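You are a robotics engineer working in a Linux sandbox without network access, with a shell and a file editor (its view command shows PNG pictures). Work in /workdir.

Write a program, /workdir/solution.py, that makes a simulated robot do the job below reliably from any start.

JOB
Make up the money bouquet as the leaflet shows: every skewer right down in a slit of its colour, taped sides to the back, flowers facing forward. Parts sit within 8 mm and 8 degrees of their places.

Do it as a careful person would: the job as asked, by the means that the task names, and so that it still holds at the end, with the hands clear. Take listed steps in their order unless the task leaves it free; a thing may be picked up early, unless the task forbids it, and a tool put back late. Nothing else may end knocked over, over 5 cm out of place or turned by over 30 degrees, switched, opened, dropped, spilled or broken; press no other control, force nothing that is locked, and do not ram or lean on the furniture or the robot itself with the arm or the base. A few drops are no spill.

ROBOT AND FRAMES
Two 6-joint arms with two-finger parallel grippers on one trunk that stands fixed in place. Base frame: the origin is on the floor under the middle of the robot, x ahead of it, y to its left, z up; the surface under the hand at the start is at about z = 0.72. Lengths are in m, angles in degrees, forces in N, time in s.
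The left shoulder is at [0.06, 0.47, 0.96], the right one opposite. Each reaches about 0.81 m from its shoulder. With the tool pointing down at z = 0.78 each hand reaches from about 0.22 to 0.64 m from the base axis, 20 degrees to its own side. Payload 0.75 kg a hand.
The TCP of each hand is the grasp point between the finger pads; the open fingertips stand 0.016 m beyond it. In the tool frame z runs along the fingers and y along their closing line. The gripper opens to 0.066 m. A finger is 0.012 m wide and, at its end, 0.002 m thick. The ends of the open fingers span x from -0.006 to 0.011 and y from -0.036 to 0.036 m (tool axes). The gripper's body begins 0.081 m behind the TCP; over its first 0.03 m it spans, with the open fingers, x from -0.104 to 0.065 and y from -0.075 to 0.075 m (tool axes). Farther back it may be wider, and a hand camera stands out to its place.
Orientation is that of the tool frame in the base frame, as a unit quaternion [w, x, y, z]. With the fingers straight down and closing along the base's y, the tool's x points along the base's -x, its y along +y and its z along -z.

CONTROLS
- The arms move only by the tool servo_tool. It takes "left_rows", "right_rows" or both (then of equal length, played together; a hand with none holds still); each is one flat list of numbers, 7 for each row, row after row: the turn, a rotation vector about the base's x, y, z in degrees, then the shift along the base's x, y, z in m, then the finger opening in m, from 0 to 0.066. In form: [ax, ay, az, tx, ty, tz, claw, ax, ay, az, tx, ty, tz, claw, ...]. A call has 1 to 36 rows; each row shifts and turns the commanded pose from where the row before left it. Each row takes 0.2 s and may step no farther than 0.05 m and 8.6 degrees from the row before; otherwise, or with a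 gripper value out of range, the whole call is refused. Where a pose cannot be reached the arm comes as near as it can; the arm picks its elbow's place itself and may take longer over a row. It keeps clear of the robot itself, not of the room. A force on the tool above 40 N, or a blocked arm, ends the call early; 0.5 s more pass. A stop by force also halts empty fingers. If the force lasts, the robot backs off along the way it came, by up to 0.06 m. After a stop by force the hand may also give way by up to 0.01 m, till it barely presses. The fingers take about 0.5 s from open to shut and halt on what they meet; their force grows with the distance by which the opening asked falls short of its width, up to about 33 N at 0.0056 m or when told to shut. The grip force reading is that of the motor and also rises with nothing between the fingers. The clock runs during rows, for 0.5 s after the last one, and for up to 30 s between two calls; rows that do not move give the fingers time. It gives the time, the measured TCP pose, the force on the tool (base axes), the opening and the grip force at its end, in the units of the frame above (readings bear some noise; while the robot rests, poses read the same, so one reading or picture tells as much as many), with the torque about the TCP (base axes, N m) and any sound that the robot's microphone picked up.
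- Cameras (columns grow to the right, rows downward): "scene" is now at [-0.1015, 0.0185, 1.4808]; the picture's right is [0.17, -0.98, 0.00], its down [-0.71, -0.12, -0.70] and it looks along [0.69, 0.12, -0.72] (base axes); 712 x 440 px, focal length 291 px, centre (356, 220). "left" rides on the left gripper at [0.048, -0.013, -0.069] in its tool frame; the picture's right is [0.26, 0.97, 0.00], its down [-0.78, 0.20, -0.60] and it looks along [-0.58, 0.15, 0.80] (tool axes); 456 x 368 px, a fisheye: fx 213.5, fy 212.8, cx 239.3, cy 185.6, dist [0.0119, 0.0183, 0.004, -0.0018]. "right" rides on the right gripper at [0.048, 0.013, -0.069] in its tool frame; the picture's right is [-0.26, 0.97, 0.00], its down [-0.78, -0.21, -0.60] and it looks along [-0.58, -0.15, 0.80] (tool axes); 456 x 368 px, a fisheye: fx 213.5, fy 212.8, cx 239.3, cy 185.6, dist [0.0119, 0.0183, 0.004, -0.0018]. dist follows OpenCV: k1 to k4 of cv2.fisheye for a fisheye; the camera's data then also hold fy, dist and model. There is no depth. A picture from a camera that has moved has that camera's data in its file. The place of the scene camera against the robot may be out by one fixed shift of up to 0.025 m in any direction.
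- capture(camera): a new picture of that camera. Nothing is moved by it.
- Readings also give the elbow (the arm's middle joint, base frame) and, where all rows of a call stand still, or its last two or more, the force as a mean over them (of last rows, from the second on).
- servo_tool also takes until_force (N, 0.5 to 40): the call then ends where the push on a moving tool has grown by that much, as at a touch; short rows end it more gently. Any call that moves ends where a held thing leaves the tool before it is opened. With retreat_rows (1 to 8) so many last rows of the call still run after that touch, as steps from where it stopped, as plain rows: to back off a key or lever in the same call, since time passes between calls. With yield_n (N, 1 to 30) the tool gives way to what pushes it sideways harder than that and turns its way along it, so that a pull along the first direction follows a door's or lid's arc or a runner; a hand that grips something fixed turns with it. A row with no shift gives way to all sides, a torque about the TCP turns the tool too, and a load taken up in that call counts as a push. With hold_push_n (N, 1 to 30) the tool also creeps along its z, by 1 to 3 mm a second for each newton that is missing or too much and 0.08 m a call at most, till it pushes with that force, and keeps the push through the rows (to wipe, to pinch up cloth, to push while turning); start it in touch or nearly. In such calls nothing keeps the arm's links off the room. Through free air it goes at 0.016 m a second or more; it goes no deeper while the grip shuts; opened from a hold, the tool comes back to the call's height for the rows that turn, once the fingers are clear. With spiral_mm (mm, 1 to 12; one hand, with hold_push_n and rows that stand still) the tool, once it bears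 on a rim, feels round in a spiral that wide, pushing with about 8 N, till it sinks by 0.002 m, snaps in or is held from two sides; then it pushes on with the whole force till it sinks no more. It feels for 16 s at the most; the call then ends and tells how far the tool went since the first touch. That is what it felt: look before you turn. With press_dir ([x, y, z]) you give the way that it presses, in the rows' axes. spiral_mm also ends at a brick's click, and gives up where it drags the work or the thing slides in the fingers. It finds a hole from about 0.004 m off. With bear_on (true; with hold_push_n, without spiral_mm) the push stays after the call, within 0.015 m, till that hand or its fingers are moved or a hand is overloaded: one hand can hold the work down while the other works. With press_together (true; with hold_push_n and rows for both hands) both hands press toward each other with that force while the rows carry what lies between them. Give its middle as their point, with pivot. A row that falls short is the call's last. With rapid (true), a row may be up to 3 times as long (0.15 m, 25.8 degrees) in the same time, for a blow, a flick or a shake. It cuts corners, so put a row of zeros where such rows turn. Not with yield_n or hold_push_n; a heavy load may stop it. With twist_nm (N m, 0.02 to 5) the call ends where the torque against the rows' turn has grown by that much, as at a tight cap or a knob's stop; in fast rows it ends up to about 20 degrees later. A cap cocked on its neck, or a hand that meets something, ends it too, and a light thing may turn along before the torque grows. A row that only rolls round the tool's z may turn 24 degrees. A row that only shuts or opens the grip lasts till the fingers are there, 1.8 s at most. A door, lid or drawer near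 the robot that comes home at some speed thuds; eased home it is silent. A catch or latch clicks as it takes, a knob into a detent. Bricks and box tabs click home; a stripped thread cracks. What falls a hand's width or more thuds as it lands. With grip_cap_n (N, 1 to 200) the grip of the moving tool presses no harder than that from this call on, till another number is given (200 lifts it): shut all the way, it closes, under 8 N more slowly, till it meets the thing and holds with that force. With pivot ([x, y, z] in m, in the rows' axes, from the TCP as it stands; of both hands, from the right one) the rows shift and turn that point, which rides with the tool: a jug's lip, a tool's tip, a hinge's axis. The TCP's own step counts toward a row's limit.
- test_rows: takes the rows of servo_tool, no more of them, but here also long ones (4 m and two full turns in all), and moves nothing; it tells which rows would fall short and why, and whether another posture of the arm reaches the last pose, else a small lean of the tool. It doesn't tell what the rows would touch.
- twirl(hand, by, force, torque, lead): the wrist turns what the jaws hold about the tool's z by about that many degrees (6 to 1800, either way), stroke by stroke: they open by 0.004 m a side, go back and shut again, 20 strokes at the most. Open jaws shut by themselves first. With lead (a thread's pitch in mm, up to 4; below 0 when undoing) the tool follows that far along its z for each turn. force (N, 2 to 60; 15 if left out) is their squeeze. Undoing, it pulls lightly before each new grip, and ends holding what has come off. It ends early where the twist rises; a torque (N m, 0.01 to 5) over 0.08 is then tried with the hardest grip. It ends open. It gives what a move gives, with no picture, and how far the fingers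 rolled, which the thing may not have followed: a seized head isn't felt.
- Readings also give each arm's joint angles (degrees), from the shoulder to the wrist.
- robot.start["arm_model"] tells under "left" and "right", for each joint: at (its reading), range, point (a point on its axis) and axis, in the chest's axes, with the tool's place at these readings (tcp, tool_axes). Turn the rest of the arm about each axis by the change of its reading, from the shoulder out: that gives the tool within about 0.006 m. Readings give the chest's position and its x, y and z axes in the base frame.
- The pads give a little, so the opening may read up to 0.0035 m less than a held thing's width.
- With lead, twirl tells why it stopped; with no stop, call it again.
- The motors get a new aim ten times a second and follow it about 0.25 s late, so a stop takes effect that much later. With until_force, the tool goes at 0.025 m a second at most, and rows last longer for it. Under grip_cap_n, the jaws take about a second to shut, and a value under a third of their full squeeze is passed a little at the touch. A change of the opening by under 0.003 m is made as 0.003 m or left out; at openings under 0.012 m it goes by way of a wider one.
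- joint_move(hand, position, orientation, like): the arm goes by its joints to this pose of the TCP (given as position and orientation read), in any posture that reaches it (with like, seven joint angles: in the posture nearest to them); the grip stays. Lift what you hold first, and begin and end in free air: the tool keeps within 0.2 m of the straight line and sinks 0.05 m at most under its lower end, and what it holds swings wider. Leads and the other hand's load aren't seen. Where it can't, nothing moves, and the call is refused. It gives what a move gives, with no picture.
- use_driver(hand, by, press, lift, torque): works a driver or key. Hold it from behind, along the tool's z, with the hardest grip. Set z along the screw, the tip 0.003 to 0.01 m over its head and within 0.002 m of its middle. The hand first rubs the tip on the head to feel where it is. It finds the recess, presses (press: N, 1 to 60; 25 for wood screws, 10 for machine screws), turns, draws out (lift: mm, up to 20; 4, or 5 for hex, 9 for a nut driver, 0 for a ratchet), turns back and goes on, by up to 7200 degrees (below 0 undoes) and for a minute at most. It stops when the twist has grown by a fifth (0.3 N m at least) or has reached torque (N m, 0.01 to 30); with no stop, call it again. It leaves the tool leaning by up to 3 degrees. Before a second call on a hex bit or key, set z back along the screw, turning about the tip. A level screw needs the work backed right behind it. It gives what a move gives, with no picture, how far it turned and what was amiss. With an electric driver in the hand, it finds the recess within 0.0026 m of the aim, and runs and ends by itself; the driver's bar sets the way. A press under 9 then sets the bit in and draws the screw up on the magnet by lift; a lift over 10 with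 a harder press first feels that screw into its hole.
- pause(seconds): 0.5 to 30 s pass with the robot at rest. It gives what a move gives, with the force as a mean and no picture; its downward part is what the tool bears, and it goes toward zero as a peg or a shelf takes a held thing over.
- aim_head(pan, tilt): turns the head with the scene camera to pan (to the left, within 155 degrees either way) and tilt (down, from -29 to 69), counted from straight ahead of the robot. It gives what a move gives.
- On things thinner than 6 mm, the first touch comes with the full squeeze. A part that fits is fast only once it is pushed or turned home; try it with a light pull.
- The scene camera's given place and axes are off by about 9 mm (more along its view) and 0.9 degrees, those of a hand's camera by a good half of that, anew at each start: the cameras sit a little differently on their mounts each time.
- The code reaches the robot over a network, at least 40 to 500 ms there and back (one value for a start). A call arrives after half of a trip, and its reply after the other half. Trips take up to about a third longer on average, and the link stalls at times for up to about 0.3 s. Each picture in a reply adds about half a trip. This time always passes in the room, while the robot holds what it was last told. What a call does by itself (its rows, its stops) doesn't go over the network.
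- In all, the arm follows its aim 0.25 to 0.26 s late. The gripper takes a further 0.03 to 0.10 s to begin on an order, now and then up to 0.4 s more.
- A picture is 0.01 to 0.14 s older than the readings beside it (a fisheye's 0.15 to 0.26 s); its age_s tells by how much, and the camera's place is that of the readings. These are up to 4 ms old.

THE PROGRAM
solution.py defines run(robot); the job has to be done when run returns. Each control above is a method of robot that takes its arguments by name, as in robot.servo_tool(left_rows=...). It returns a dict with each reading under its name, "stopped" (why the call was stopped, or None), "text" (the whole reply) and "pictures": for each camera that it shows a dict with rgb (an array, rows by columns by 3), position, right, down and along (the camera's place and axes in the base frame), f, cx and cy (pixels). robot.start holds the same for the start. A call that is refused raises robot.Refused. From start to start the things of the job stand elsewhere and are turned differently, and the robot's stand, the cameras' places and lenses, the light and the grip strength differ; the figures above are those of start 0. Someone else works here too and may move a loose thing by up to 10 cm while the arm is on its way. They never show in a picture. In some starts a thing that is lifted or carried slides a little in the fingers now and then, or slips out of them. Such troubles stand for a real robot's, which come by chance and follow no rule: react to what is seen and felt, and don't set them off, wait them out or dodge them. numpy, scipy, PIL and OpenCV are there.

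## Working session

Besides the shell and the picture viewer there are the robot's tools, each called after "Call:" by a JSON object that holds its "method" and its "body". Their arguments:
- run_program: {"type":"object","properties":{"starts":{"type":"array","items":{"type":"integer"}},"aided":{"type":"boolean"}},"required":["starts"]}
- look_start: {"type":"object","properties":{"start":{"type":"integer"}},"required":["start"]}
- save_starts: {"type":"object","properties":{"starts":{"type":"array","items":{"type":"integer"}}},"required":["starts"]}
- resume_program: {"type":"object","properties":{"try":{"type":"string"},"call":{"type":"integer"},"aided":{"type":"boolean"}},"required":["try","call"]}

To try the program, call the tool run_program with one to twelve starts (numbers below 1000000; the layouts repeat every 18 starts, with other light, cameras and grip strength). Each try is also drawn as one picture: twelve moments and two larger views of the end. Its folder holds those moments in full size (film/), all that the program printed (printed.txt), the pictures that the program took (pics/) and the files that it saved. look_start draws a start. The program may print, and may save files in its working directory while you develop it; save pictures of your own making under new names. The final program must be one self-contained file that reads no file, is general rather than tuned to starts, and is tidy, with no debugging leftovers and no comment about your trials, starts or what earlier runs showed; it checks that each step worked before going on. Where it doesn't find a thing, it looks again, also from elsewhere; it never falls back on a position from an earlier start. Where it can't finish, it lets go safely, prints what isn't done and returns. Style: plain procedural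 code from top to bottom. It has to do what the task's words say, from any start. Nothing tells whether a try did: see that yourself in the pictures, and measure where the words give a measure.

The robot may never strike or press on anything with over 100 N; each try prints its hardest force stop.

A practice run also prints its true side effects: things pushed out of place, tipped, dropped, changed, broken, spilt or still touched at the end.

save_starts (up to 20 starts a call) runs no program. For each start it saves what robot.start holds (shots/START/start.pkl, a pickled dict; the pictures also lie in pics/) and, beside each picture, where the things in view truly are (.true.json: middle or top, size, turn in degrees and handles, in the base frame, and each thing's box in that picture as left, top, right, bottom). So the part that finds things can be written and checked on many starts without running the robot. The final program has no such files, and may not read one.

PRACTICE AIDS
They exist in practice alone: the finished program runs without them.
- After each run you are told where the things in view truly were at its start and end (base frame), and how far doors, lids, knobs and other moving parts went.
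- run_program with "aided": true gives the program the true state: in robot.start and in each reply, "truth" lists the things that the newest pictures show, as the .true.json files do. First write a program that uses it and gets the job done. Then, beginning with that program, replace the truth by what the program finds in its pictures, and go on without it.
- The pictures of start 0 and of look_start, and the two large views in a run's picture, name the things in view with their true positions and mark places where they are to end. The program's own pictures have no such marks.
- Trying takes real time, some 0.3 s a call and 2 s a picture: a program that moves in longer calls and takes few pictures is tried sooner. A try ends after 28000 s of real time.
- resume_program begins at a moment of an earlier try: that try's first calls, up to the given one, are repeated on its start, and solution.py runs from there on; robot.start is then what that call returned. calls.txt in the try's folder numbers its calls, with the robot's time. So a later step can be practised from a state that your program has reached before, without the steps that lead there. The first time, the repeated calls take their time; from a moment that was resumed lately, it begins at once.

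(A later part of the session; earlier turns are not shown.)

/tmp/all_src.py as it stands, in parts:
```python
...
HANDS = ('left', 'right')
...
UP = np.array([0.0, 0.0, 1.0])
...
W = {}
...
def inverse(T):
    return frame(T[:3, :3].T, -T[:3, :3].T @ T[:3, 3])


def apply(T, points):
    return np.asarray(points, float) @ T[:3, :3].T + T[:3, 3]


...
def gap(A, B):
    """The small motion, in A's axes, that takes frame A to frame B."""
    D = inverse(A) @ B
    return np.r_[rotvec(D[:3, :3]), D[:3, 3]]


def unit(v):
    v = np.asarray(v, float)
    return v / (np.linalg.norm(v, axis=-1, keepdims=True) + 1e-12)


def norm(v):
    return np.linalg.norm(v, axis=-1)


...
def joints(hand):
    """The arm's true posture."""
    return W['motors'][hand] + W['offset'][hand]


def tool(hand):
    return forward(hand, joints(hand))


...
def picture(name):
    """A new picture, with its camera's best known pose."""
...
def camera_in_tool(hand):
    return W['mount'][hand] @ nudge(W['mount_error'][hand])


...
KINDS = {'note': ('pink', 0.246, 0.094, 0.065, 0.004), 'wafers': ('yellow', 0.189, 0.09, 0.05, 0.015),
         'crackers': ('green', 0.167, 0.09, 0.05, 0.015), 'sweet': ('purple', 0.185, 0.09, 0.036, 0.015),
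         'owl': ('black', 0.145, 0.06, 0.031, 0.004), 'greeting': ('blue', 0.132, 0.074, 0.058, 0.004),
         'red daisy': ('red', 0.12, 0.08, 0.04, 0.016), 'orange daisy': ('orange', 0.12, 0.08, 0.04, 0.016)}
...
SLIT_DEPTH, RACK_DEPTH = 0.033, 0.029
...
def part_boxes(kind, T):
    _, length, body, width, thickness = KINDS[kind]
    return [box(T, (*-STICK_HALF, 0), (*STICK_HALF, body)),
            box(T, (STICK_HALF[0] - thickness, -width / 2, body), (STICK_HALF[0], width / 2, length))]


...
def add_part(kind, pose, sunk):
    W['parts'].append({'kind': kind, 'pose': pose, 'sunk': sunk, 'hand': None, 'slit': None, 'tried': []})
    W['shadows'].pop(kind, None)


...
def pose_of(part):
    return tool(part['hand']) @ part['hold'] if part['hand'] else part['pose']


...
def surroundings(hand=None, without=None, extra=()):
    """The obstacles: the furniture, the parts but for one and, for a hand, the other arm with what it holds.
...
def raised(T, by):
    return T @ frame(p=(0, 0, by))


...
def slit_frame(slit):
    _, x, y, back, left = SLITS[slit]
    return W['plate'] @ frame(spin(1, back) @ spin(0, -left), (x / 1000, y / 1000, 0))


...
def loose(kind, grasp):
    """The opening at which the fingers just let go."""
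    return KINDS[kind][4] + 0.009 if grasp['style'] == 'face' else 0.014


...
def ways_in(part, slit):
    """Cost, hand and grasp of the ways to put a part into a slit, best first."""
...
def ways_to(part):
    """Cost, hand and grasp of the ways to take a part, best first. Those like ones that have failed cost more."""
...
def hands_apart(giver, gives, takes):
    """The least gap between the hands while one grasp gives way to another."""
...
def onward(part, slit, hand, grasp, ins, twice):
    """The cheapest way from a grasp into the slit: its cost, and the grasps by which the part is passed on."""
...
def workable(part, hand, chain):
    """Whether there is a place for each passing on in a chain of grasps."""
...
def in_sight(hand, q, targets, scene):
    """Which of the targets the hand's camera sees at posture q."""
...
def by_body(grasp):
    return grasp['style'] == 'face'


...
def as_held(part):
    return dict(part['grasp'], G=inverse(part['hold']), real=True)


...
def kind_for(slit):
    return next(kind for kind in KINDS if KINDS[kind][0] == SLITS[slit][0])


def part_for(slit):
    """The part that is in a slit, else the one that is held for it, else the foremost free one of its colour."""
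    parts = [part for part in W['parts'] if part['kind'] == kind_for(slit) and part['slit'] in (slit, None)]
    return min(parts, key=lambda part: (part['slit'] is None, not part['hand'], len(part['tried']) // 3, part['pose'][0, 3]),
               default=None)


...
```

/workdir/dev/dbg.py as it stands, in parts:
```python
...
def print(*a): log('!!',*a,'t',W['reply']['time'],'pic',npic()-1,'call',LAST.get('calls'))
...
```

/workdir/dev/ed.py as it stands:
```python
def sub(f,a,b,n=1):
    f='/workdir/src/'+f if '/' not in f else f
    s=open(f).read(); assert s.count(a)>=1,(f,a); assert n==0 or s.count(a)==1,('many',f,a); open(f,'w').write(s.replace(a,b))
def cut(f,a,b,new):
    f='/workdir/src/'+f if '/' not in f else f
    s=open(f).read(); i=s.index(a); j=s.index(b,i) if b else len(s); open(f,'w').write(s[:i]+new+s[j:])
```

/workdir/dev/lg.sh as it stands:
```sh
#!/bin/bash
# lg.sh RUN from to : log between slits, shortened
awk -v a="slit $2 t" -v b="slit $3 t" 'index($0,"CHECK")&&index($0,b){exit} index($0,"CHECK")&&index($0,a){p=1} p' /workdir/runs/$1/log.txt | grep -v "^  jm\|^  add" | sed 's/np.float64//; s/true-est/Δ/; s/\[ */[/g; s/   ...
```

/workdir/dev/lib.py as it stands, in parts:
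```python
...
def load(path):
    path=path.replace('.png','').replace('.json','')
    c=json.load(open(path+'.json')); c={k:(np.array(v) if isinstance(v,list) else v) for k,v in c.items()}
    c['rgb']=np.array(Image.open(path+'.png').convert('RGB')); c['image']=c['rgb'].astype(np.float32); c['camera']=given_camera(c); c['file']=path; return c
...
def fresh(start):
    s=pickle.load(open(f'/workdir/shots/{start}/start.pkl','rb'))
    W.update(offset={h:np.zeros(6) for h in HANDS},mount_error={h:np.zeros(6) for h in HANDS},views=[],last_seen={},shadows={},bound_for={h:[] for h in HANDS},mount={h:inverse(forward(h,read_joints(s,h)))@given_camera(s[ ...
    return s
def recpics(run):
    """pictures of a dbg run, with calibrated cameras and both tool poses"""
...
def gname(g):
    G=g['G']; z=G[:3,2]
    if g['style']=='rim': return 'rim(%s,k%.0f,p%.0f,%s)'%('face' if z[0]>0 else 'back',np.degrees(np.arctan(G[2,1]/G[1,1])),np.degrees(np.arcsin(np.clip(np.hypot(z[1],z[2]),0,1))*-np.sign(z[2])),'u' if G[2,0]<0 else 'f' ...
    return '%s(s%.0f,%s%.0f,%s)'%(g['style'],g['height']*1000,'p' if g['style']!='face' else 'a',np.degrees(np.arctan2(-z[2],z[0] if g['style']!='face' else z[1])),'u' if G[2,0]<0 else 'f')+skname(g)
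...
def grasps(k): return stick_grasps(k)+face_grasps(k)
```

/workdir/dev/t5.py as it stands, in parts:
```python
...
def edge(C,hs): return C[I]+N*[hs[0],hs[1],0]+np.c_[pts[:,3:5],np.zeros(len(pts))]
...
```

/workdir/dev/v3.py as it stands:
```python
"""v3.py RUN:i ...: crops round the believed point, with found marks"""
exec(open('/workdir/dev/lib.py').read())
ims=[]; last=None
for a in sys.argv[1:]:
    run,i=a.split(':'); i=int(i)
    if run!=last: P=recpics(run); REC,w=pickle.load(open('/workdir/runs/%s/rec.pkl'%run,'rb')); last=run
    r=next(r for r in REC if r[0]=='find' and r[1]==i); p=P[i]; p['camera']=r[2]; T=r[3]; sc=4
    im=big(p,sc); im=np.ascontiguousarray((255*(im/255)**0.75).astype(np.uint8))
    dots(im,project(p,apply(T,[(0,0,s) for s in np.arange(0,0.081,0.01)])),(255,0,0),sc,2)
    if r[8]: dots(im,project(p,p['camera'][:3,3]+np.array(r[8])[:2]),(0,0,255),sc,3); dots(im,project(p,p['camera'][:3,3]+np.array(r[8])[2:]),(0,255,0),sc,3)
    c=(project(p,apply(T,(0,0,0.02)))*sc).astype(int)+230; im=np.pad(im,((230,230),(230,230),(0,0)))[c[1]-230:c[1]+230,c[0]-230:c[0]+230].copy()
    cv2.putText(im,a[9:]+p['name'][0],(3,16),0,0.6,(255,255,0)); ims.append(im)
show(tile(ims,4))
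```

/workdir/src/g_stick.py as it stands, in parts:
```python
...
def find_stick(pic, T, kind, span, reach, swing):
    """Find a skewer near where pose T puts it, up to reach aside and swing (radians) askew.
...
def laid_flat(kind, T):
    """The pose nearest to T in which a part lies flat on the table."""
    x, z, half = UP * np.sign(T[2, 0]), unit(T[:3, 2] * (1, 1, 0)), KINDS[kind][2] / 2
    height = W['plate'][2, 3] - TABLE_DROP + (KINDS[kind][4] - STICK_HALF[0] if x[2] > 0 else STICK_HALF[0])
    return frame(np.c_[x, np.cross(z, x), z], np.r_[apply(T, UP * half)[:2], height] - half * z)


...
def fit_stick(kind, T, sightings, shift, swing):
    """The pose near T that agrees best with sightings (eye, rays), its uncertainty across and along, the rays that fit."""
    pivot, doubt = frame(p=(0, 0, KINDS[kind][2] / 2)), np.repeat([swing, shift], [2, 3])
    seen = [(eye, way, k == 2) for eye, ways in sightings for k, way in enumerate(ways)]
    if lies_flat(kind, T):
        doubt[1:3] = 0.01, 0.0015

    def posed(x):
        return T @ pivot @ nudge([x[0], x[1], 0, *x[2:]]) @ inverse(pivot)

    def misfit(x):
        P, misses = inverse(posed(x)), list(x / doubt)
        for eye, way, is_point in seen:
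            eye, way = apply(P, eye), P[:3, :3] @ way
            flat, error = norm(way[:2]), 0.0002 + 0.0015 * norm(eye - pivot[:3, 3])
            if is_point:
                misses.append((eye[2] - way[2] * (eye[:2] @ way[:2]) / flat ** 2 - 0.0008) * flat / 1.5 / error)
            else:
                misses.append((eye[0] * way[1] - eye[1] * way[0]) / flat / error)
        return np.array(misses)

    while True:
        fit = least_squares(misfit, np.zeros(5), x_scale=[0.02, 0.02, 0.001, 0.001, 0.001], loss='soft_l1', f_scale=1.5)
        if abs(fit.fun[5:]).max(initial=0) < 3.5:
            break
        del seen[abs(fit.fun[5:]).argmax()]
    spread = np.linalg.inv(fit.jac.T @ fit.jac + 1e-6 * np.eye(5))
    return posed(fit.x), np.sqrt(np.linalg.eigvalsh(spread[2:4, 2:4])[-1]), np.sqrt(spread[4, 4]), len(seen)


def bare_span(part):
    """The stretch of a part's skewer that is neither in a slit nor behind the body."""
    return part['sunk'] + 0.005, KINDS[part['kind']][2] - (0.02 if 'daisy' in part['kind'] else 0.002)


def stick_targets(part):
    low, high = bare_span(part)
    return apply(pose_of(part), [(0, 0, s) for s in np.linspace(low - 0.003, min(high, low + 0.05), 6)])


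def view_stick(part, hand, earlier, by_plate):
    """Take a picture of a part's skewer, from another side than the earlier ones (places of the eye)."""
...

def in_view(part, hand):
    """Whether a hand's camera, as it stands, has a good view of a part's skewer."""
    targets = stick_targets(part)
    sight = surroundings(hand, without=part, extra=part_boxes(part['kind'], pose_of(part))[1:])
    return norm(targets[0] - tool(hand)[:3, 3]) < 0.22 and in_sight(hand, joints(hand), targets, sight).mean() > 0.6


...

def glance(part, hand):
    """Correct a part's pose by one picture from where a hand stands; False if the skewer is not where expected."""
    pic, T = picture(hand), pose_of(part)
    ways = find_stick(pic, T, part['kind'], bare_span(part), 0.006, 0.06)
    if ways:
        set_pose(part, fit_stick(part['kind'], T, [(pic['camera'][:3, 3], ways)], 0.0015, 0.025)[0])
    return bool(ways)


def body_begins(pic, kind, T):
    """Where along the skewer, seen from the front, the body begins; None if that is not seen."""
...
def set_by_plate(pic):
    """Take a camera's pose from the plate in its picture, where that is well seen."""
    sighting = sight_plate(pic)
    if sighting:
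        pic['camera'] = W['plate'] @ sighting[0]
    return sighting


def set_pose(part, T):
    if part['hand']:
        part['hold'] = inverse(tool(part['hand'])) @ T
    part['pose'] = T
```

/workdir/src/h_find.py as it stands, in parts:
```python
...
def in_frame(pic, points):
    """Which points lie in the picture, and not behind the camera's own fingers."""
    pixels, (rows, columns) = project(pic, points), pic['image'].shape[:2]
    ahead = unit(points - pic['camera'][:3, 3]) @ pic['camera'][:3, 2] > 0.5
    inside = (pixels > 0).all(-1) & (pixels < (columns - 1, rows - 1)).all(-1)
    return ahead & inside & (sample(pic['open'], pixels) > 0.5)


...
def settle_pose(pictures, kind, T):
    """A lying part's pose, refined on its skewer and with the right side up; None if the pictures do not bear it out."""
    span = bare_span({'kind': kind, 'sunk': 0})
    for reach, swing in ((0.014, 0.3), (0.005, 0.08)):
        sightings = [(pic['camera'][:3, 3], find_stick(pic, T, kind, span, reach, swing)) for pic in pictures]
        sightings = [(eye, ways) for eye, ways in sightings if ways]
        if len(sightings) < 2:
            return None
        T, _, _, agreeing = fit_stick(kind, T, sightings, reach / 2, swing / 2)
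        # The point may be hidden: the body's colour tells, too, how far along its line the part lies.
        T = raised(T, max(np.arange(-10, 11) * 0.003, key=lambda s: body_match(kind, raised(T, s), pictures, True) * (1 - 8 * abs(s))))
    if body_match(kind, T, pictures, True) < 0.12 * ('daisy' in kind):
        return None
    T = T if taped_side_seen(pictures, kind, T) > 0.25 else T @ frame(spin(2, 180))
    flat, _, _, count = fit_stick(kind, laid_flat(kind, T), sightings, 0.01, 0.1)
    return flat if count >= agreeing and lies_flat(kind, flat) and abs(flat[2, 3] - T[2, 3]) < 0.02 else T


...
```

View /workdir/pics/z.png

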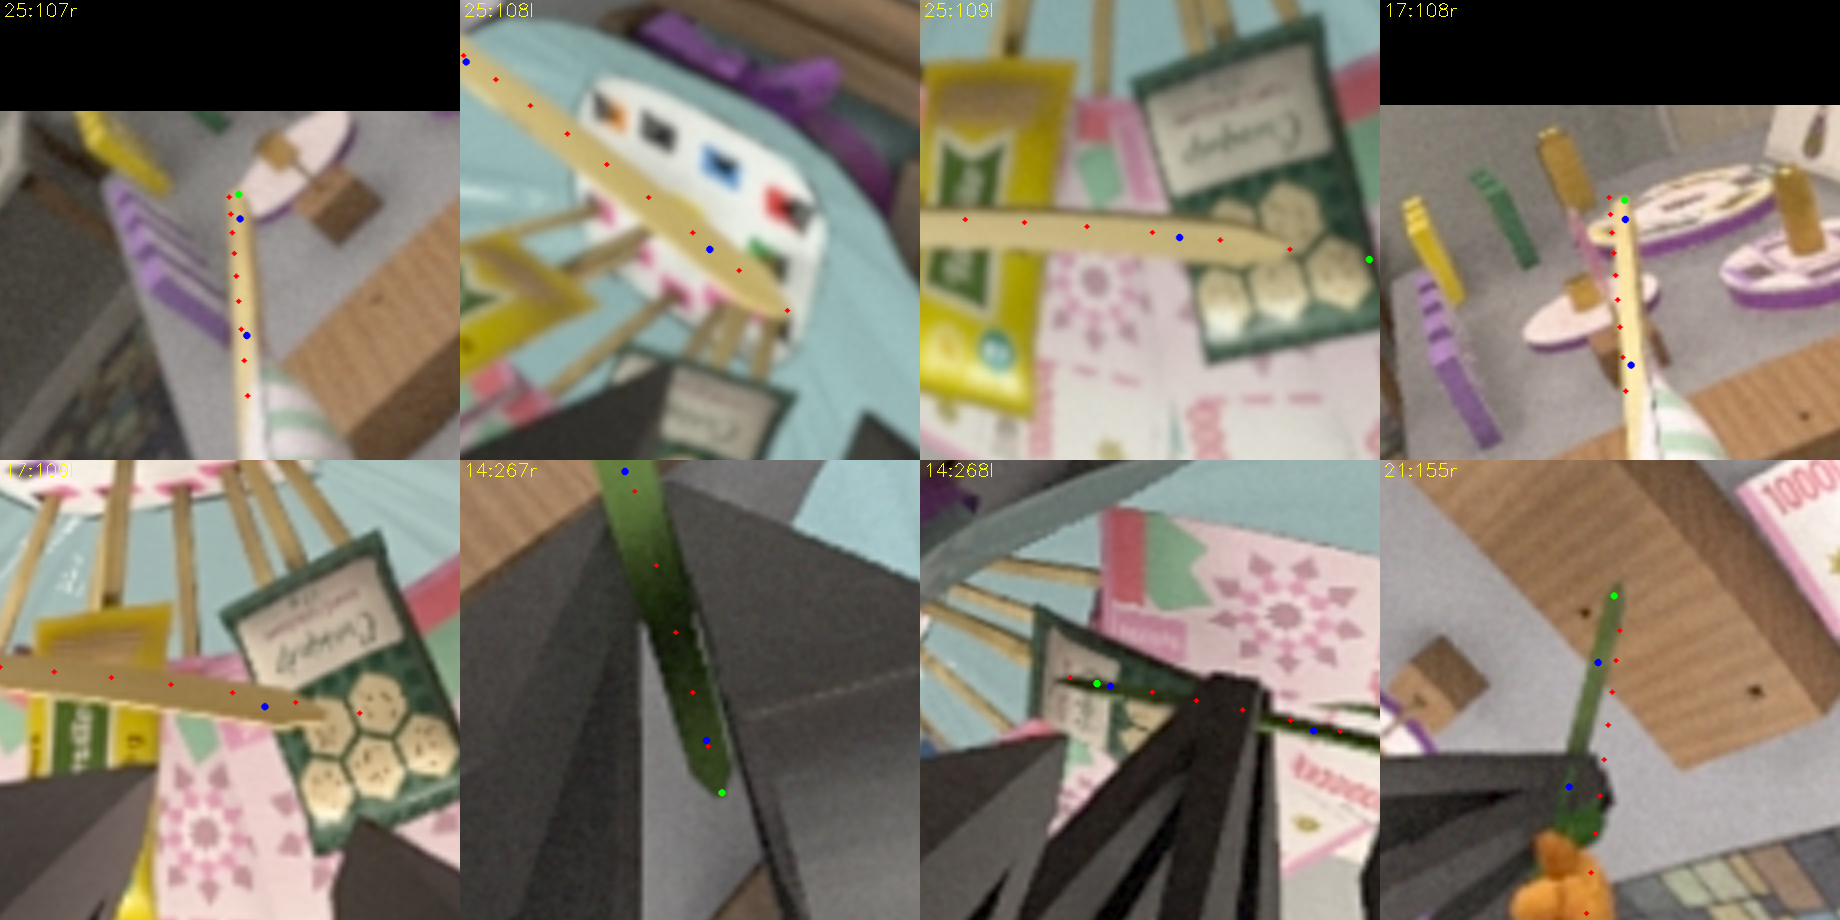

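```bash
cd /workdir; cat > /tmp/e2.py <<'E'
exec(open('/workdir/dev/ed.py').read())
sub('g_stick.py',"np.sqrt(spread[4, 4]), len(seen)","np.sqrt(spread[4, 4]), seen")
sub('h_find.py',"    flat, _, _, count = fit_stick(kind, laid_flat(kind, T), sightings, 0.01, 0.1)\n    return flat if count >= agreeing and","    flat, _, _, fitting = fit_stick(kind, laid_flat(kind, T), sightings, 0.01, 0.1)\n    return flat if len(fitting) >= len(agreeing) and")
cut('g_stick.py','def in_view(','def glance(','''def end_on(part, hand):
    """Whether a hand's camera looks along a part's skewer."""
    way = apply(inverse(pose_of(part)) @ tool(hand), camera_in_tool(hand)[:3, 3]) - UP * 0.04
    return norm(unit(way)[:2]) < 0.3


def in_view(part, hand):
    """Whether a hand's camera, as it stands, has a good view of a part's skewer."""
    targets = stick_targets(part)
    sight = surroundings(hand, without=part, extra=part_boxes(part['kind'], pose_of(part))[1:])
    return (norm(targets[0] - tool(hand)[:3, 3]) < 0.22 and not end_on(part, hand)
            and in_sight(hand, joints(hand), targets, sight).mean() > 0.6)


def placed_by_head(pictures, kind, T):
    """A daisy's pose, slid along its stem to where its head is seen."""
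    head = apply(T, [(-0.007, y, z) for y in (-0.015, 0, 0.015) for z in (0.082, 0.1, 0.118)])
    begins = [body_begins(pic, kind, T) for pic in pictures if in_frame(pic, head).mean() > 0.8]
    return raised(T, np.median([begin - KINDS[kind][2] for begin in begins if begin] or [0]))


def examine(part, hand, shift, swing, by_plate=False, fine=0.001):
    """Measure a part's pose with a hand's camera, and the holder's if it helps; False if it is not where expected."""
    guess, kind, holder = pose_of(part), part['kind'], part['hand']
    pictures, eyes, sightings, hits, missed = [], [], [], 0, 0
    point_hidden = part['sunk'] or holder and part['grasp']['height'] < 0.03
    for name in [holder] * bool(holder and not end_on(part, holder)) + [hand] * bool(in_view(part, hand)) + [None] * 4:
        pic = picture(name) if name else view_stick(part, hand, eyes, by_plate)
        if pic is None:
            break
        if by_plate:
            set_by_plate(pic)
        ways = find_stick(pic, guess, kind, bare_span(part), 3 * shift, 3 * swing)
        if ways or pic['name'] == hand:
            eyes.append(pic['camera'][:3, 3])
        if pic['name'] == hand:
            hits, missed = hits + bool(ways), missed + (not ways)
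        if ways:
            pictures.append(pic)
            sightings.append((pic['camera'][:3, 3], ways))
            T, across, along, fitting = fit_stick(kind, guess, sightings, shift, swing)
            # A point that is seen far from where it was expected has to be seen twice.
            points = sum(is_point for _, _, is_point in fitting)
            placed = along < 0.0021 and (points > 1 or abs(gap(guess, T)[5]) < 0.0045)
            if hits and across < fine and (placed or point_hidden):
                missed = 0
                break
        if missed > 2:
            break
    if not hits or hits < missed:
        return False
    set_pose(part, placed_by_head(pictures, kind, T) if 'daisy' in kind and not placed else T)
    return True


''')
E
python3 /tmp/e2.py; bash dev/lg.sh 035_start21 4 5 200 | head -20; bash dev/lg.sh 035_start21 11 12 200 | head -20;  bash dev/lg.sh 035_start16 11 12 200 | head -20; cat dev/w2.py | head -30
```

```text
CHECK 460 slit 4 t 1118.7 real 861 cpu 61 pic 76
 examine l True pic 76-77 rot [0.6 -0.9] tip [2.1 -1.2 0. ] sd 0.6 6.0 22 Δ [3.3 1.5 2. ] tilt 1/1 yaw -90
 PICK note ('left', (2.8), 'face(s226,a150,f) > front(s49,p35,u)')
 grip l 0.0 29.6
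 slide to 18: -12 1 16 21 aside [-0.3 -2.1]
 PASS l face(s226,a150,f) > front(s49,p35,u) call 483
 examine r True pic 78-80 78x rot [0.7 0.6] tip [4.4 3.3 1.8] sd 0.3 0.7 33 Δ [-2.5 -2.1 0. ] tilt 11/10 yaw -63
!! pink slit: the grasp is out of reach t 1209.3 pic 80 call 498
!! pink slit: there is no way into the slit t 1209.3 pic 80 call 498
SLIT 4 FAILED
CHECK 1028 slit 11 t 2350.8 real 2034 cpu 128 pic 151
 examine r True pic 151-152 rot [-3.3 0.6] tip [-4.3 0.8 7.6] sd 0.7 0.6 33 Δ [1.2 -10.6 1.8] tilt 84/89 yaw -167
 PICK orange daisy ('left', (5.8), 'edge(s58,p160,u) > face(s100,a60,f)')
 glance l True pic 153 rot [-0.2 0.2] tip [-0.3 -4.8 1.3] sd 1.5 0.8 3 Δ [5.9 -11. 1.9] tilt 84/89 yaw -167
 grip l 0.0048 29.9
 PASS l edge(s58,p160,u) > face(s100,a60,f) call 1050
 examine r True pic 154-155 rot [-0.5 4.7] tip [4.7 1.7 -2.3] sd 0.6 0.7 33 Δ [6.2 -9.5 -7.4] tilt 26/28 yaw -41
!! orange slit: the grasp is out of reach t 2429.0 pic 155 call 1057
!! orange slit: there is no way into the slit t 2429.0 pic 155 call 1057
SLIT 11 FAILED
!! not done: the slits in pink, orange t 2450.9 pic 155 call 1062
CHECK 1063 end t 2450.9 real 2105 cpu 133 pic 157
CHECK 998 slit 11 t 2302.8 real 1919 cpu 116 pic 145
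 examine r True pic 145-146 rot [0. 0.] tip [-0.2 -0.8 -0.6] sd 0.4 0.5 33 Δ [1.8 0.4 2.1] tilt 90/90 yaw 88
 PICK orange daisy ('right', (6.2), 'edge(s48,p160,u) > edge(s18,p-60,u) > face(s100,a60,f)')
 glance r True pic 147 rot [0. -0.] tip [0.1 0.7 0. ] sd 1.4 0.7 3 Δ [1.8 1. 2. ] tilt 90/90 yaw 88
 grip r 0.005 21.6
!! orange slit: there is no way into the slit t 2354.4 pic 147 call 1018
SLIT 11 FAILED
!! not done: the slits in orange t 2371.3 pic 147 call 1022
CHECK 1023 end t 2371.3 real 1962 cpu 120 pic 149
"""w2.py RUN..: daisy plans from the poses measured in a run, with all else in the bouquet"""
exec(open('/workdir/dev/lib.py').read())
def daisy_world(run):
    REC,w=pickle.load(open(glob.glob(f'/workdir/runs/{run}*')[0]+'/rec.pkl','rb')); fresh(0)
    W.update([r for r in REC if r[0]=='check'][0][2]); W.pop('ways_in',None); W['reply']={h+'_opening':0.04 for h in HANDS}
    W['parts']=[p for p in W['parts'] if 'daisy' in p['kind']]
    for slit in range(10): add_part(kind_for(slit),raised(slit_frame(slit),-SLIT_DEPTH),SLIT_DEPTH); W['parts'][-1]['slit']=slit
if __name__=='__main__':
  W['grasps']={k:grasps(k) for k in KINDS if 'daisy' in k}
  for run in sys.argv[1:]:
    daisy_world(run)
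    for slit in (10,11):
        p=part_for(slit); T=inverse(W['plate'])@p['pose']; O=ways_to(p); r=best_pick(p,slit,ways_in(p,slit))
        print(run,slit,'tip',T[:3,3]*1000,'head',apply(T,(0,0,0.1))*1000,'down' if T[2,0]>0 else 'UP',len(O),*['%s %.1f %s'%(h[0],c,gname(g)) for c,h,g in O[:3]],'=>',r and (r[1],' > '.join(map(gname,r[2]))))
        p.update(pose=raised(slit_frame(slit),-SLIT_DEPTH),slit=slit)
```

```bash
cd /workdir; cat >> dev/lib.py <<'E'

def state_at(run,i,first_pic=None):
    """the world as at picture i, with the examine that ended there applied"""
    P=recpics(run); REC,w=pickle.load(open('/workdir/runs/%s/rec.pkl'%run,'rb')); e=P[i]['extra']
    W.update(parts=e['parts'],motors=e['motors'],plate=e['plate'],reply={h+'_opening':e['claws'][h] for h in HANDS},shadows={},bound_for={h:[] for h in HANDS}); W.pop('ways_in',None)
    W['grasps']={k:grasps(k) for k in KINDS}
    F=[r for r in REC if r[0]=='find' and (first_pic or i)<=r[1]<=i]; kind,G=F[-1][4],F[-1][3]
    part=min((q for q in e['parts'] if q['kind']==kind),key=lambda q:norm(pose_of(q)[:3,3]-G[:3,3]))
    set_pose(part,fit_stick(kind,G,[(r[2][:3,3],r[8]) for r in F if r[8]],F[-1][6]/3,F[-1][7]/3)[0])
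    return part
E
cat > dev/v4.py <<'E'
exec(open('/workdir/dev/lib.py').read())
def report(part,slit):
    hand,g=part['hand'],as_held(part); ins=ways_in(part,slit); print(gname(g),'hold gap',gap(part['grasp']['G'],g['G'])*np.repeat([57.3,1000],3),len(ins))
    for c,h,t in ins[:24]: print('  in',h,round(c,1),gname(t),'apart %.1f planned %.1f'%(hands_apart(hand,g,t)*1000,hands_apart(hand,part['grasp'],t)*1000) if h!=hand else '')
    O=onward(part,slit,hand,g,ins,True); print(len(O),[(round(c,1),[gname(t) for t in ch],workable(part,hand,[g]+ch)) for c,ch in O[:8]])
part=state_at('035_start21',80,78); report(part,4)
part=state_at('035_start21',155,154); report(part,11)
part=state_at('035_start16',147); g=next(g for g in W['grasps'][part['kind']] if gname(g)=='edge(s48,p160,u)'); part.update(hand='right',grasp=g,hold=inverse(g['G'])); report(part,11)
E
OPENBLAS_NUM_THREADS=1 python3 dev/v4.py 2>&1 | cut -c1-400
```

```text
face(s226,a151,f) hold gap [0.31 0.62 0.52 0.14 6.78 2.72] 10
  in right 1.7 front(s49,p35,u) apart 1.6 planned 8.0
  in right 4.2 face(s226,a60,u) apart 0.1 planned -2.0
  in right 4.2 face(s226,a75,u) apart -1.7 planned -4.1
  in right 4.2 face(s226,a90,u) apart -28.8 planned -26.1
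  in right 4.2 face(s226,a75,f) apart -1.9 planned -6.0
  in right 4.2 face(s226,a90,f) apart -23.6 planned -26.5
  in right 4.2 face(s226,a60,f) apart -0.5 planned -3.0
  in right 4.4 face(s226,a45,u) apart 0.2 planned -1.2
  in right 4.5 face(s226,a105,f) apart -38.1 planned -38.2
  in right 4.5 face(s226,a105,u) apart -15.9 planned -18.7
0 []
edge(s58,p155,u) hold gap [ 0.12  4.65 -0.53 -5.22  2.26  8.3 ] 4
  in right 3.7 face(s100,a75,u) apart -20.0 planned -6.8
  in right 3.8 face(s100,a60,f) apart -2.7 planned 8.6
  in right 3.9 face(s100,a75,f) apart -20.0 planned -6.8
  in right 3.9 face(s100,a60,u) apart -2.7 planned 8.6
0 []
edge(s48,p160,u) hold gap [ 0.  0.  0. -0. -0. -0.] 2
  in right 3.8 face(s100,a60,f) 
  in right 3.9 face(s100,a60,u) 
4 [(np.float64(5.8), ['edge(s18,p-60,u)', 'face(s100,a60,f)'], True), (np.float64(5.8), ['edge(s18,p-0,u)', 'face(s100,a60,f)'], True), (np.float64(6.0), ['edge(s18,p-60,u)', 'face(s100,a60,u)'], True), (np.float64(6.0), ['edge(s18,p-0,u)', 'face(s100,a60,u)'], True)]
```

```bash
cd /workdir; bash dev/lg.sh 035_start13 7 8 200 | head -44 | cut -c1-180;  bash dev/lg.sh 035_start13 10 11 200 | head -18| cut -c1-180; bash dev/lg.sh 035_start24 7 8 200 | tail -12| cut -c1-180
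```

```text
CHECK 691 slit 7 t 1431.2 real 1204 cpu 93 pic 97
 examine r True pic 97-98 rot [-0.2 -0.9] tip [-0.2 2.6 -0. ] sd 0.5 6.0 22 Δ [4.3 0.2 1.6] tilt 1/1 yaw -90
 PICK sweet ('right', (2.3), 'face(s152,a30,f) > front(s68,p20,u)')
 grip r 0.0121 14.2
 slide to 18: -29 -21 -20 -10 -9 12 16 18 aside [-0.6 -2. ]
 PASS r face(s152,a30,f) > front(s68,p20,u) call 723
 examine l True pic 99-100 rot [-0.4 1.2] tip [-6.7 -3.2 -7.2] sd 0.8 0.8 23 Δ [1. 0.5 -0.4] tilt 68/66 yaw -139
 grip l 0.0049 24.1
 PUT l front(s68,p20,u) call 744
 examine r True pic 101-103 rot [-0.1 0.5] tip [0.2 0.9 15. ] sd 0.4 1.1 223 Δ [2.9 4. -15. ] tilt 22/22 yaw -88
!! purple slit: the slit is out of reach t 1576.1 pic 103 call 758
 PASS l front(s68,p19,u) > face(s152,a165,u) call 758
 examine r True pic 104-105 rot [-0.5 0.2] tip [-0. -1. -17.4] sd 0.3 0.5 33 Δ [0.4 0.4 0.7] tilt 77/77 yaw 74
 grip r 0.0134 15.0
 PASS r face(s152,a165,u) > front(s68,p20,u) call 785
 examine l True pic 106-108 106x rot [-0. -0.] tip [-2.1 -0.7 2.9] sd 0.5 0.7 33 Δ [2.2 -2.1 -0.8] tilt 53/53 yaw 171
 grip l 0.0049 24.0
 PUT l front(s68,p20,u) call 814
 examine r True pic 109-113 111x rot [-4.8 14.4] tip [-5.4 -2.7 0.2] sd 1.5 5.0 2222 Δ [-13.2 -5.3 -1.1] tilt 22/22 yaw -88
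!! purple slit: the slit is out of reach t 1754.7 pic 113 call 831
 PASS l front(s68,p6,u) > face(s152,a165,u) call 831
 examine r True pic 114-115 rot [2.6 -10.8] tip [3.4 1.6 0.3] sd 0.5 0.7 32 Δ [0.1 2. 1. ] tilt 53/54 yaw 142
 grip r 0.0136 14.0
 PASS r face(s152,a165,u) > front(s68,p20,u) call 854
 examine l True pic 116-118 116x rot [2.3 1.2] tip [-3.1 0.4 -0.8] sd 0.3 0.7 32 Δ [1.5 -1.1 1.4] tilt 62/63 yaw 163
 grip l 0.0049 23.9
 PUT l front(s68,p20,u) call 879
 examine r True pic 119-121 rot [0.9 -1.2] tip [-0. 1.5 4.4] sd 0.4 1.4 223 Δ [4.9 0.3 -3.2] tilt 21/22 yaw -88
 examine r True pic 122-123 rot [-1.3 2.4] tip [-1.3 -2.1 -3. ] sd 0.4 0.7 32 Δ [2.1 -0.3 -0.7] tilt 20/20 yaw -88
 enter True [-1.7 -2.5 4.8] [1.3 -0.2 1.9] [0.2 0.2 1.7] [0.8 -0.1 2.6] [0.1 0.1 -0.1] [0.3 0.2 -0.9] [-0.6 0.5 -4.5] [-0.7 0.3 -7.7] call 909
 slide to -17: -18 aside [-1. 0.9]
 in_mouth True call 910 
 slide to -23: -18 aside [-0.9 0.8]
 depth l 23.0 pic 124 rot [1.4 -0.1] tip [0. 0.6 0. ] sd 3.0 3.0 2 TRUE [1.1 -1.7 -23. ] tilt 23/21
!! purple slit: it cannot be reached to press it home t 1940.2 pic 124 call 919
 depth l 23.0 pic 125 rot [1.1 -0. ] tip [0. 0.4 -0. ] sd 3.0 3.0 2 TRUE [1.1 -1.7 -23. ] tilt 23/21
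!! purple slit: it cannot be reached to press it home t 1944.5 pic 125 call 923
 depth l 22.5 pic 126 rot [0.8 0. ] tip [-0. 0.1 -0. ] sd 3.0 3.0 2 TRUE [1.1 -1.7 -23. ] tilt 23/21
!! purple slit: it cannot be reached to press it home t 1948.2 pic 126 call 927
 depth l 22.7 pic 127 rot [0.5 0. ] tip [0. -0.1 -0. ] sd 3.0 3.0 2 TRUE [1.1 -1.7 -23. ] tilt 23/21
!! purple slit: it cannot be reached to press it home t 1952.3 pic 127 call 931
 depth l 23.1 pic 128 rot [0.8 0. ] tip [-0. 0.1 -0. ] sd 3.0 3.0 2 TRUE [1.1 -1.7 -23. ] tilt 23/21
!! purple slit: it cannot be reached to press it home t 1956.6 pic 128 call 935
 depth l 22.9 pic 129 rot [1.1 0.1] tip [-0. 0.4 -0. ] sd 3.0 3.0 2 TRUE [1.1 -1.7 -23. ] tilt 23/21
CHECK 1092 slit 10 t 2242.4 real 1939 cpu 130 pic 150
 examine r True pic 150-151 rot [0.1 -0. ] tip [-0.4 0.2 -0. ] sd 0.6 0.6 33 Δ [1.6 -1.3 2.4] tilt 90/90 yaw -179
 PICK red daisy ('right', (5.1), 'edge(s18,p-180,u) > face(s100,a120,f)')
 glance r True pic 152 rot [0. -0.] tip [0. 0.4 0. ] sd 1.5 0.6 3 Δ [1.2 -1.3 2.4] tilt 90/90 yaw -179
 grip r 0.0049 23.6
 PASS r edge(s18,p-180,u) > face(s100,a120,f) call 1111
 examine l True pic 153-155 rot [3. 0.1] tip [1. 1.4 0.5] sd 0.4 0.6 333 Δ [3.4 -1.6 2.8] tilt 35/39 yaw 177
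 home l [-1.4 0.1 -2.7]
 grip l 0.0136 13.7
 PUT l face(s100,a120,f) call 1141
 examine r True pic 156-158 156x rot [-1.9 -0.7] tip [0.8 -0.3 1. ] sd 0.7 0.9 33 Δ [1.2 -1. 0.1] tilt 42/41 yaw -97
 examine r True pic 159-161 159x rot [-0.2 -0.1] tip [-0.2 0.4 1. ] sd 0.6 0.6 33 Δ [1.3 -1.1 -0.2] tilt 40/39 yaw -97
 enter True [0.9 0.7 9.7] [-0.2 1.9 7.3] [-0.5 -0.8 5.2] [0.3 -0.3 3.2] [-1. -0.7 0.1] [0.4 -0.1 -3.3] [-0. -0.1 -6.2] call 1170
 slide to -17: -11 -13 aside [5.8 -4.6]
 examine r True pic 162-164 162x rot [1.3 3.1] tip [-5.2 4.8 0.3] sd 0.6 3.0 22 Δ [1.7 -0.4 3.3] tilt 36/38 yaw -96
 in_mouth True call 1180 TRUE [4.8 -3. -11. ] tilt 36/39
 slide to -23: -21 -23 aside [-0.1 -0.7]
 depth l 23.8 pic 165 rot [0. 0.] tip [0. -0.1 -0. ] sd 3.0 3.0 2 TRUE [0.5 -0.3 -23. ] tilt 40/39
 grip r 0.0049 26.2
 PUT r front(s63,p25,u) call 739
 examine l True pic 107-108 rot [-1.1 -2.3] tip [2.3 -1. 2.2] sd 0.4 0.8 23 Δ [1.5 -0.4 -0.6] tilt 21/21 yaw -89
 examine l True pic 109-110 rot [-0.5 -0.5] tip [0.9 -0.6 -0.9] sd 0.7 0.9 23 Δ [1.1 -1.1 0.5] tilt 22/21 yaw -89
 enter True [1.1 -0.2 8.1] [-0.3 0.2 5.2] [-0.7 -0.6 3.1] [0.1 -0.4 0.1] [0.6 -1. -2.5] [1. 1.3 -5.9] [0.7 0.4 -8.8] call 765
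 slide to -17: -16 aside [0.7 0. ]
 in_mouth True call 766 
 slide to -27: -24 -27 aside [1.1 -0. ]
 depth r 30.0 pic 111 rot [0. 0.] tip [0. -0.4 -0. ] sd 3.0 3.0 2 TRUE [2. 0.3 -29.2] tilt 22/21
!! purple slit: it cannot be reached to press it home t 1654.4 pic 111 call 776
 depth r 37.1 pic 112 rot [4.2 -0.6] tip [0.4 2.7 0.1] sd 3.0 3.0 2 TRUE [2. 0.3 -29.2] tilt 22/21
SLIT 7 done
```

```bash
cd /workdir; cat > dev/v5.py <<'E'
"""press ways for every slit in the worlds of a run"""
exec(open('/workdir/dev/lib.py').read())
def bouquet(run,upto):
    REC,w=pickle.load(open('/workdir/runs/%s/rec.pkl'%run,'rb')); fresh(0)
    W.update([r for r in REC if r[0]=='check'][0][2]); W.pop('ways_in',None); W['reply']={h+'_opening':0.04 for h in HANDS}
    for slit in range(upto+1):
        p=part_for(slit)
        if p is None: add_part(kind_for(slit),np.eye(4),0); p=W['parts'][-1]
        p.update(pose=raised(slit_frame(slit),-SLIT_DEPTH),slit=slit,sunk=SLIT_DEPTH)
    return p
if __name__=='__main__':
  G={k:grasps(k) for k in KINDS}; print({k:len(G[k]) for k in G})
  for run in sys.argv[1:]:
    out=[]
    for slit in range(12):
        p=bouquet(run,slit); p.update(pose=raised(slit_frame(slit),-0.021),sunk=0.021); n=[]
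        for tight in (0,1):
            W['grasps']={k:[dict(g,claw=loose(k,g)) if tight else g for g in G[k]] for k in G}; O=ways_to(p); n.append('%d+%d'%(sum(not by_body(o[2]) for o in O),sum(by_body(o[2]) for o in O)))
        out.append('%d:%s'%(slit,'/'.join(n)))
    print(run[4:],(W['plate'][:2,3]*1000).round(),*out)
E
OPENBLAS_NUM_THREADS=1 python3 dev/v5.py 035_start12 035_start13 035_start14 035_start15 035_start16 035_start17 035_start24 035_start28; python3 dev/v3.py 035_start13:101 035_start13:102 035_start13:103 035_start13:109 035_start13:110 035_start13:111 035_start13:112 035_start13:113
```

```text
{'note': 323, 'wafers': 232, 'crackers': 235, 'sweet': 232, 'owl': 153, 'greeting': 217, 'red daisy': 174, 'orange daisy': 174}
start12 [445.  15.] 0:118+3/118+3 1:57+3/61+3 2:101+4/107+4 3:13+3/23+4 4:13+7/23+7 5:22+2/22+2 6:0+0/0+0 7:0+0/0+0 8:0+14/0+14 9:0+6/0+11 10:0+0/0+2 11:0+2/0+4
start13 [440.  18.] 0:118+4/118+4 1:58+3/62+3 2:103+4/109+4 3:13+6/23+8 4:13+7/23+7 5:22+2/22+2 6:0+0/0+0 7:0+0/0+0 8:0+14/0+14 9:0+6/0+11 10:0+0/0+2 11:0+2/0+4
start14 [ 447. -130.] 0:59+4/59+4 1:49+1/52+1 2:54+6/57+6 3:26+3/46+4 4:8+11/17+11 5:11+6/11+6 6:0+0/0+0 7:0+0/0+0 8:0+12/0+12 9:0+4/0+12 10:0+0/0+2 11:0+2/0+4
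start15 [446. -76.] 0:59+4/59+4 1:103+4/109+4 2:54+6/57+6 3:25+4/45+5 4:13+9/23+9 5:18+4/18+4 6:0+0/0+0 7:0+0/0+0 8:0+16/0+16 9:0+6/0+14 10:0+0/0+2 11:0+2/0+4
start16 [489.  24.] 0:107+0/107+0 1:54+3/57+3 2:82+2/87+2 3:13+4/23+6 4:13+5/23+5 5:22+0/22+0 6:0+0/0+0 7:0+0/0+0 8:0+14/0+14 9:0+6/0+11 10:0+0/0+2 11:0+2/0+4
start17 [ 437. -130.] 0:59+6/59+6 1:55+1/58+1 2:54+8/57+8 3:26+3/46+2 4:11+11/20+11 5:11+6/11+6 6:0+0/0+0 7:0+0/0+0 8:0+14/0+14 9:0+4/0+12 10:0+0/0+2 11:0+2/0+4
start24 [497. -72.] 0:58+2/58+2 1:103+0/108+0 2:54+4/57+4 3:14+1/28+3 4:7+7/15+7 5:11+2/11+2 6:0+0/0+0 7:0+0/0+0 8:0+12/0+12 9:0+4/0+9 10:0+0/0+2 11:0+2/0+4
start28 [494. -74.] 0:59+2/59+2 1:103+1/108+1 2:54+4/57+4 3:15+2/31+4 4:7+7/15+7 5:11+2/11+2 6:0+0/0+0 7:0+0/0+0 8:0+14/0+14 9:0+4/0+9 10:0+0/0+2 11:0+2/0+4
```

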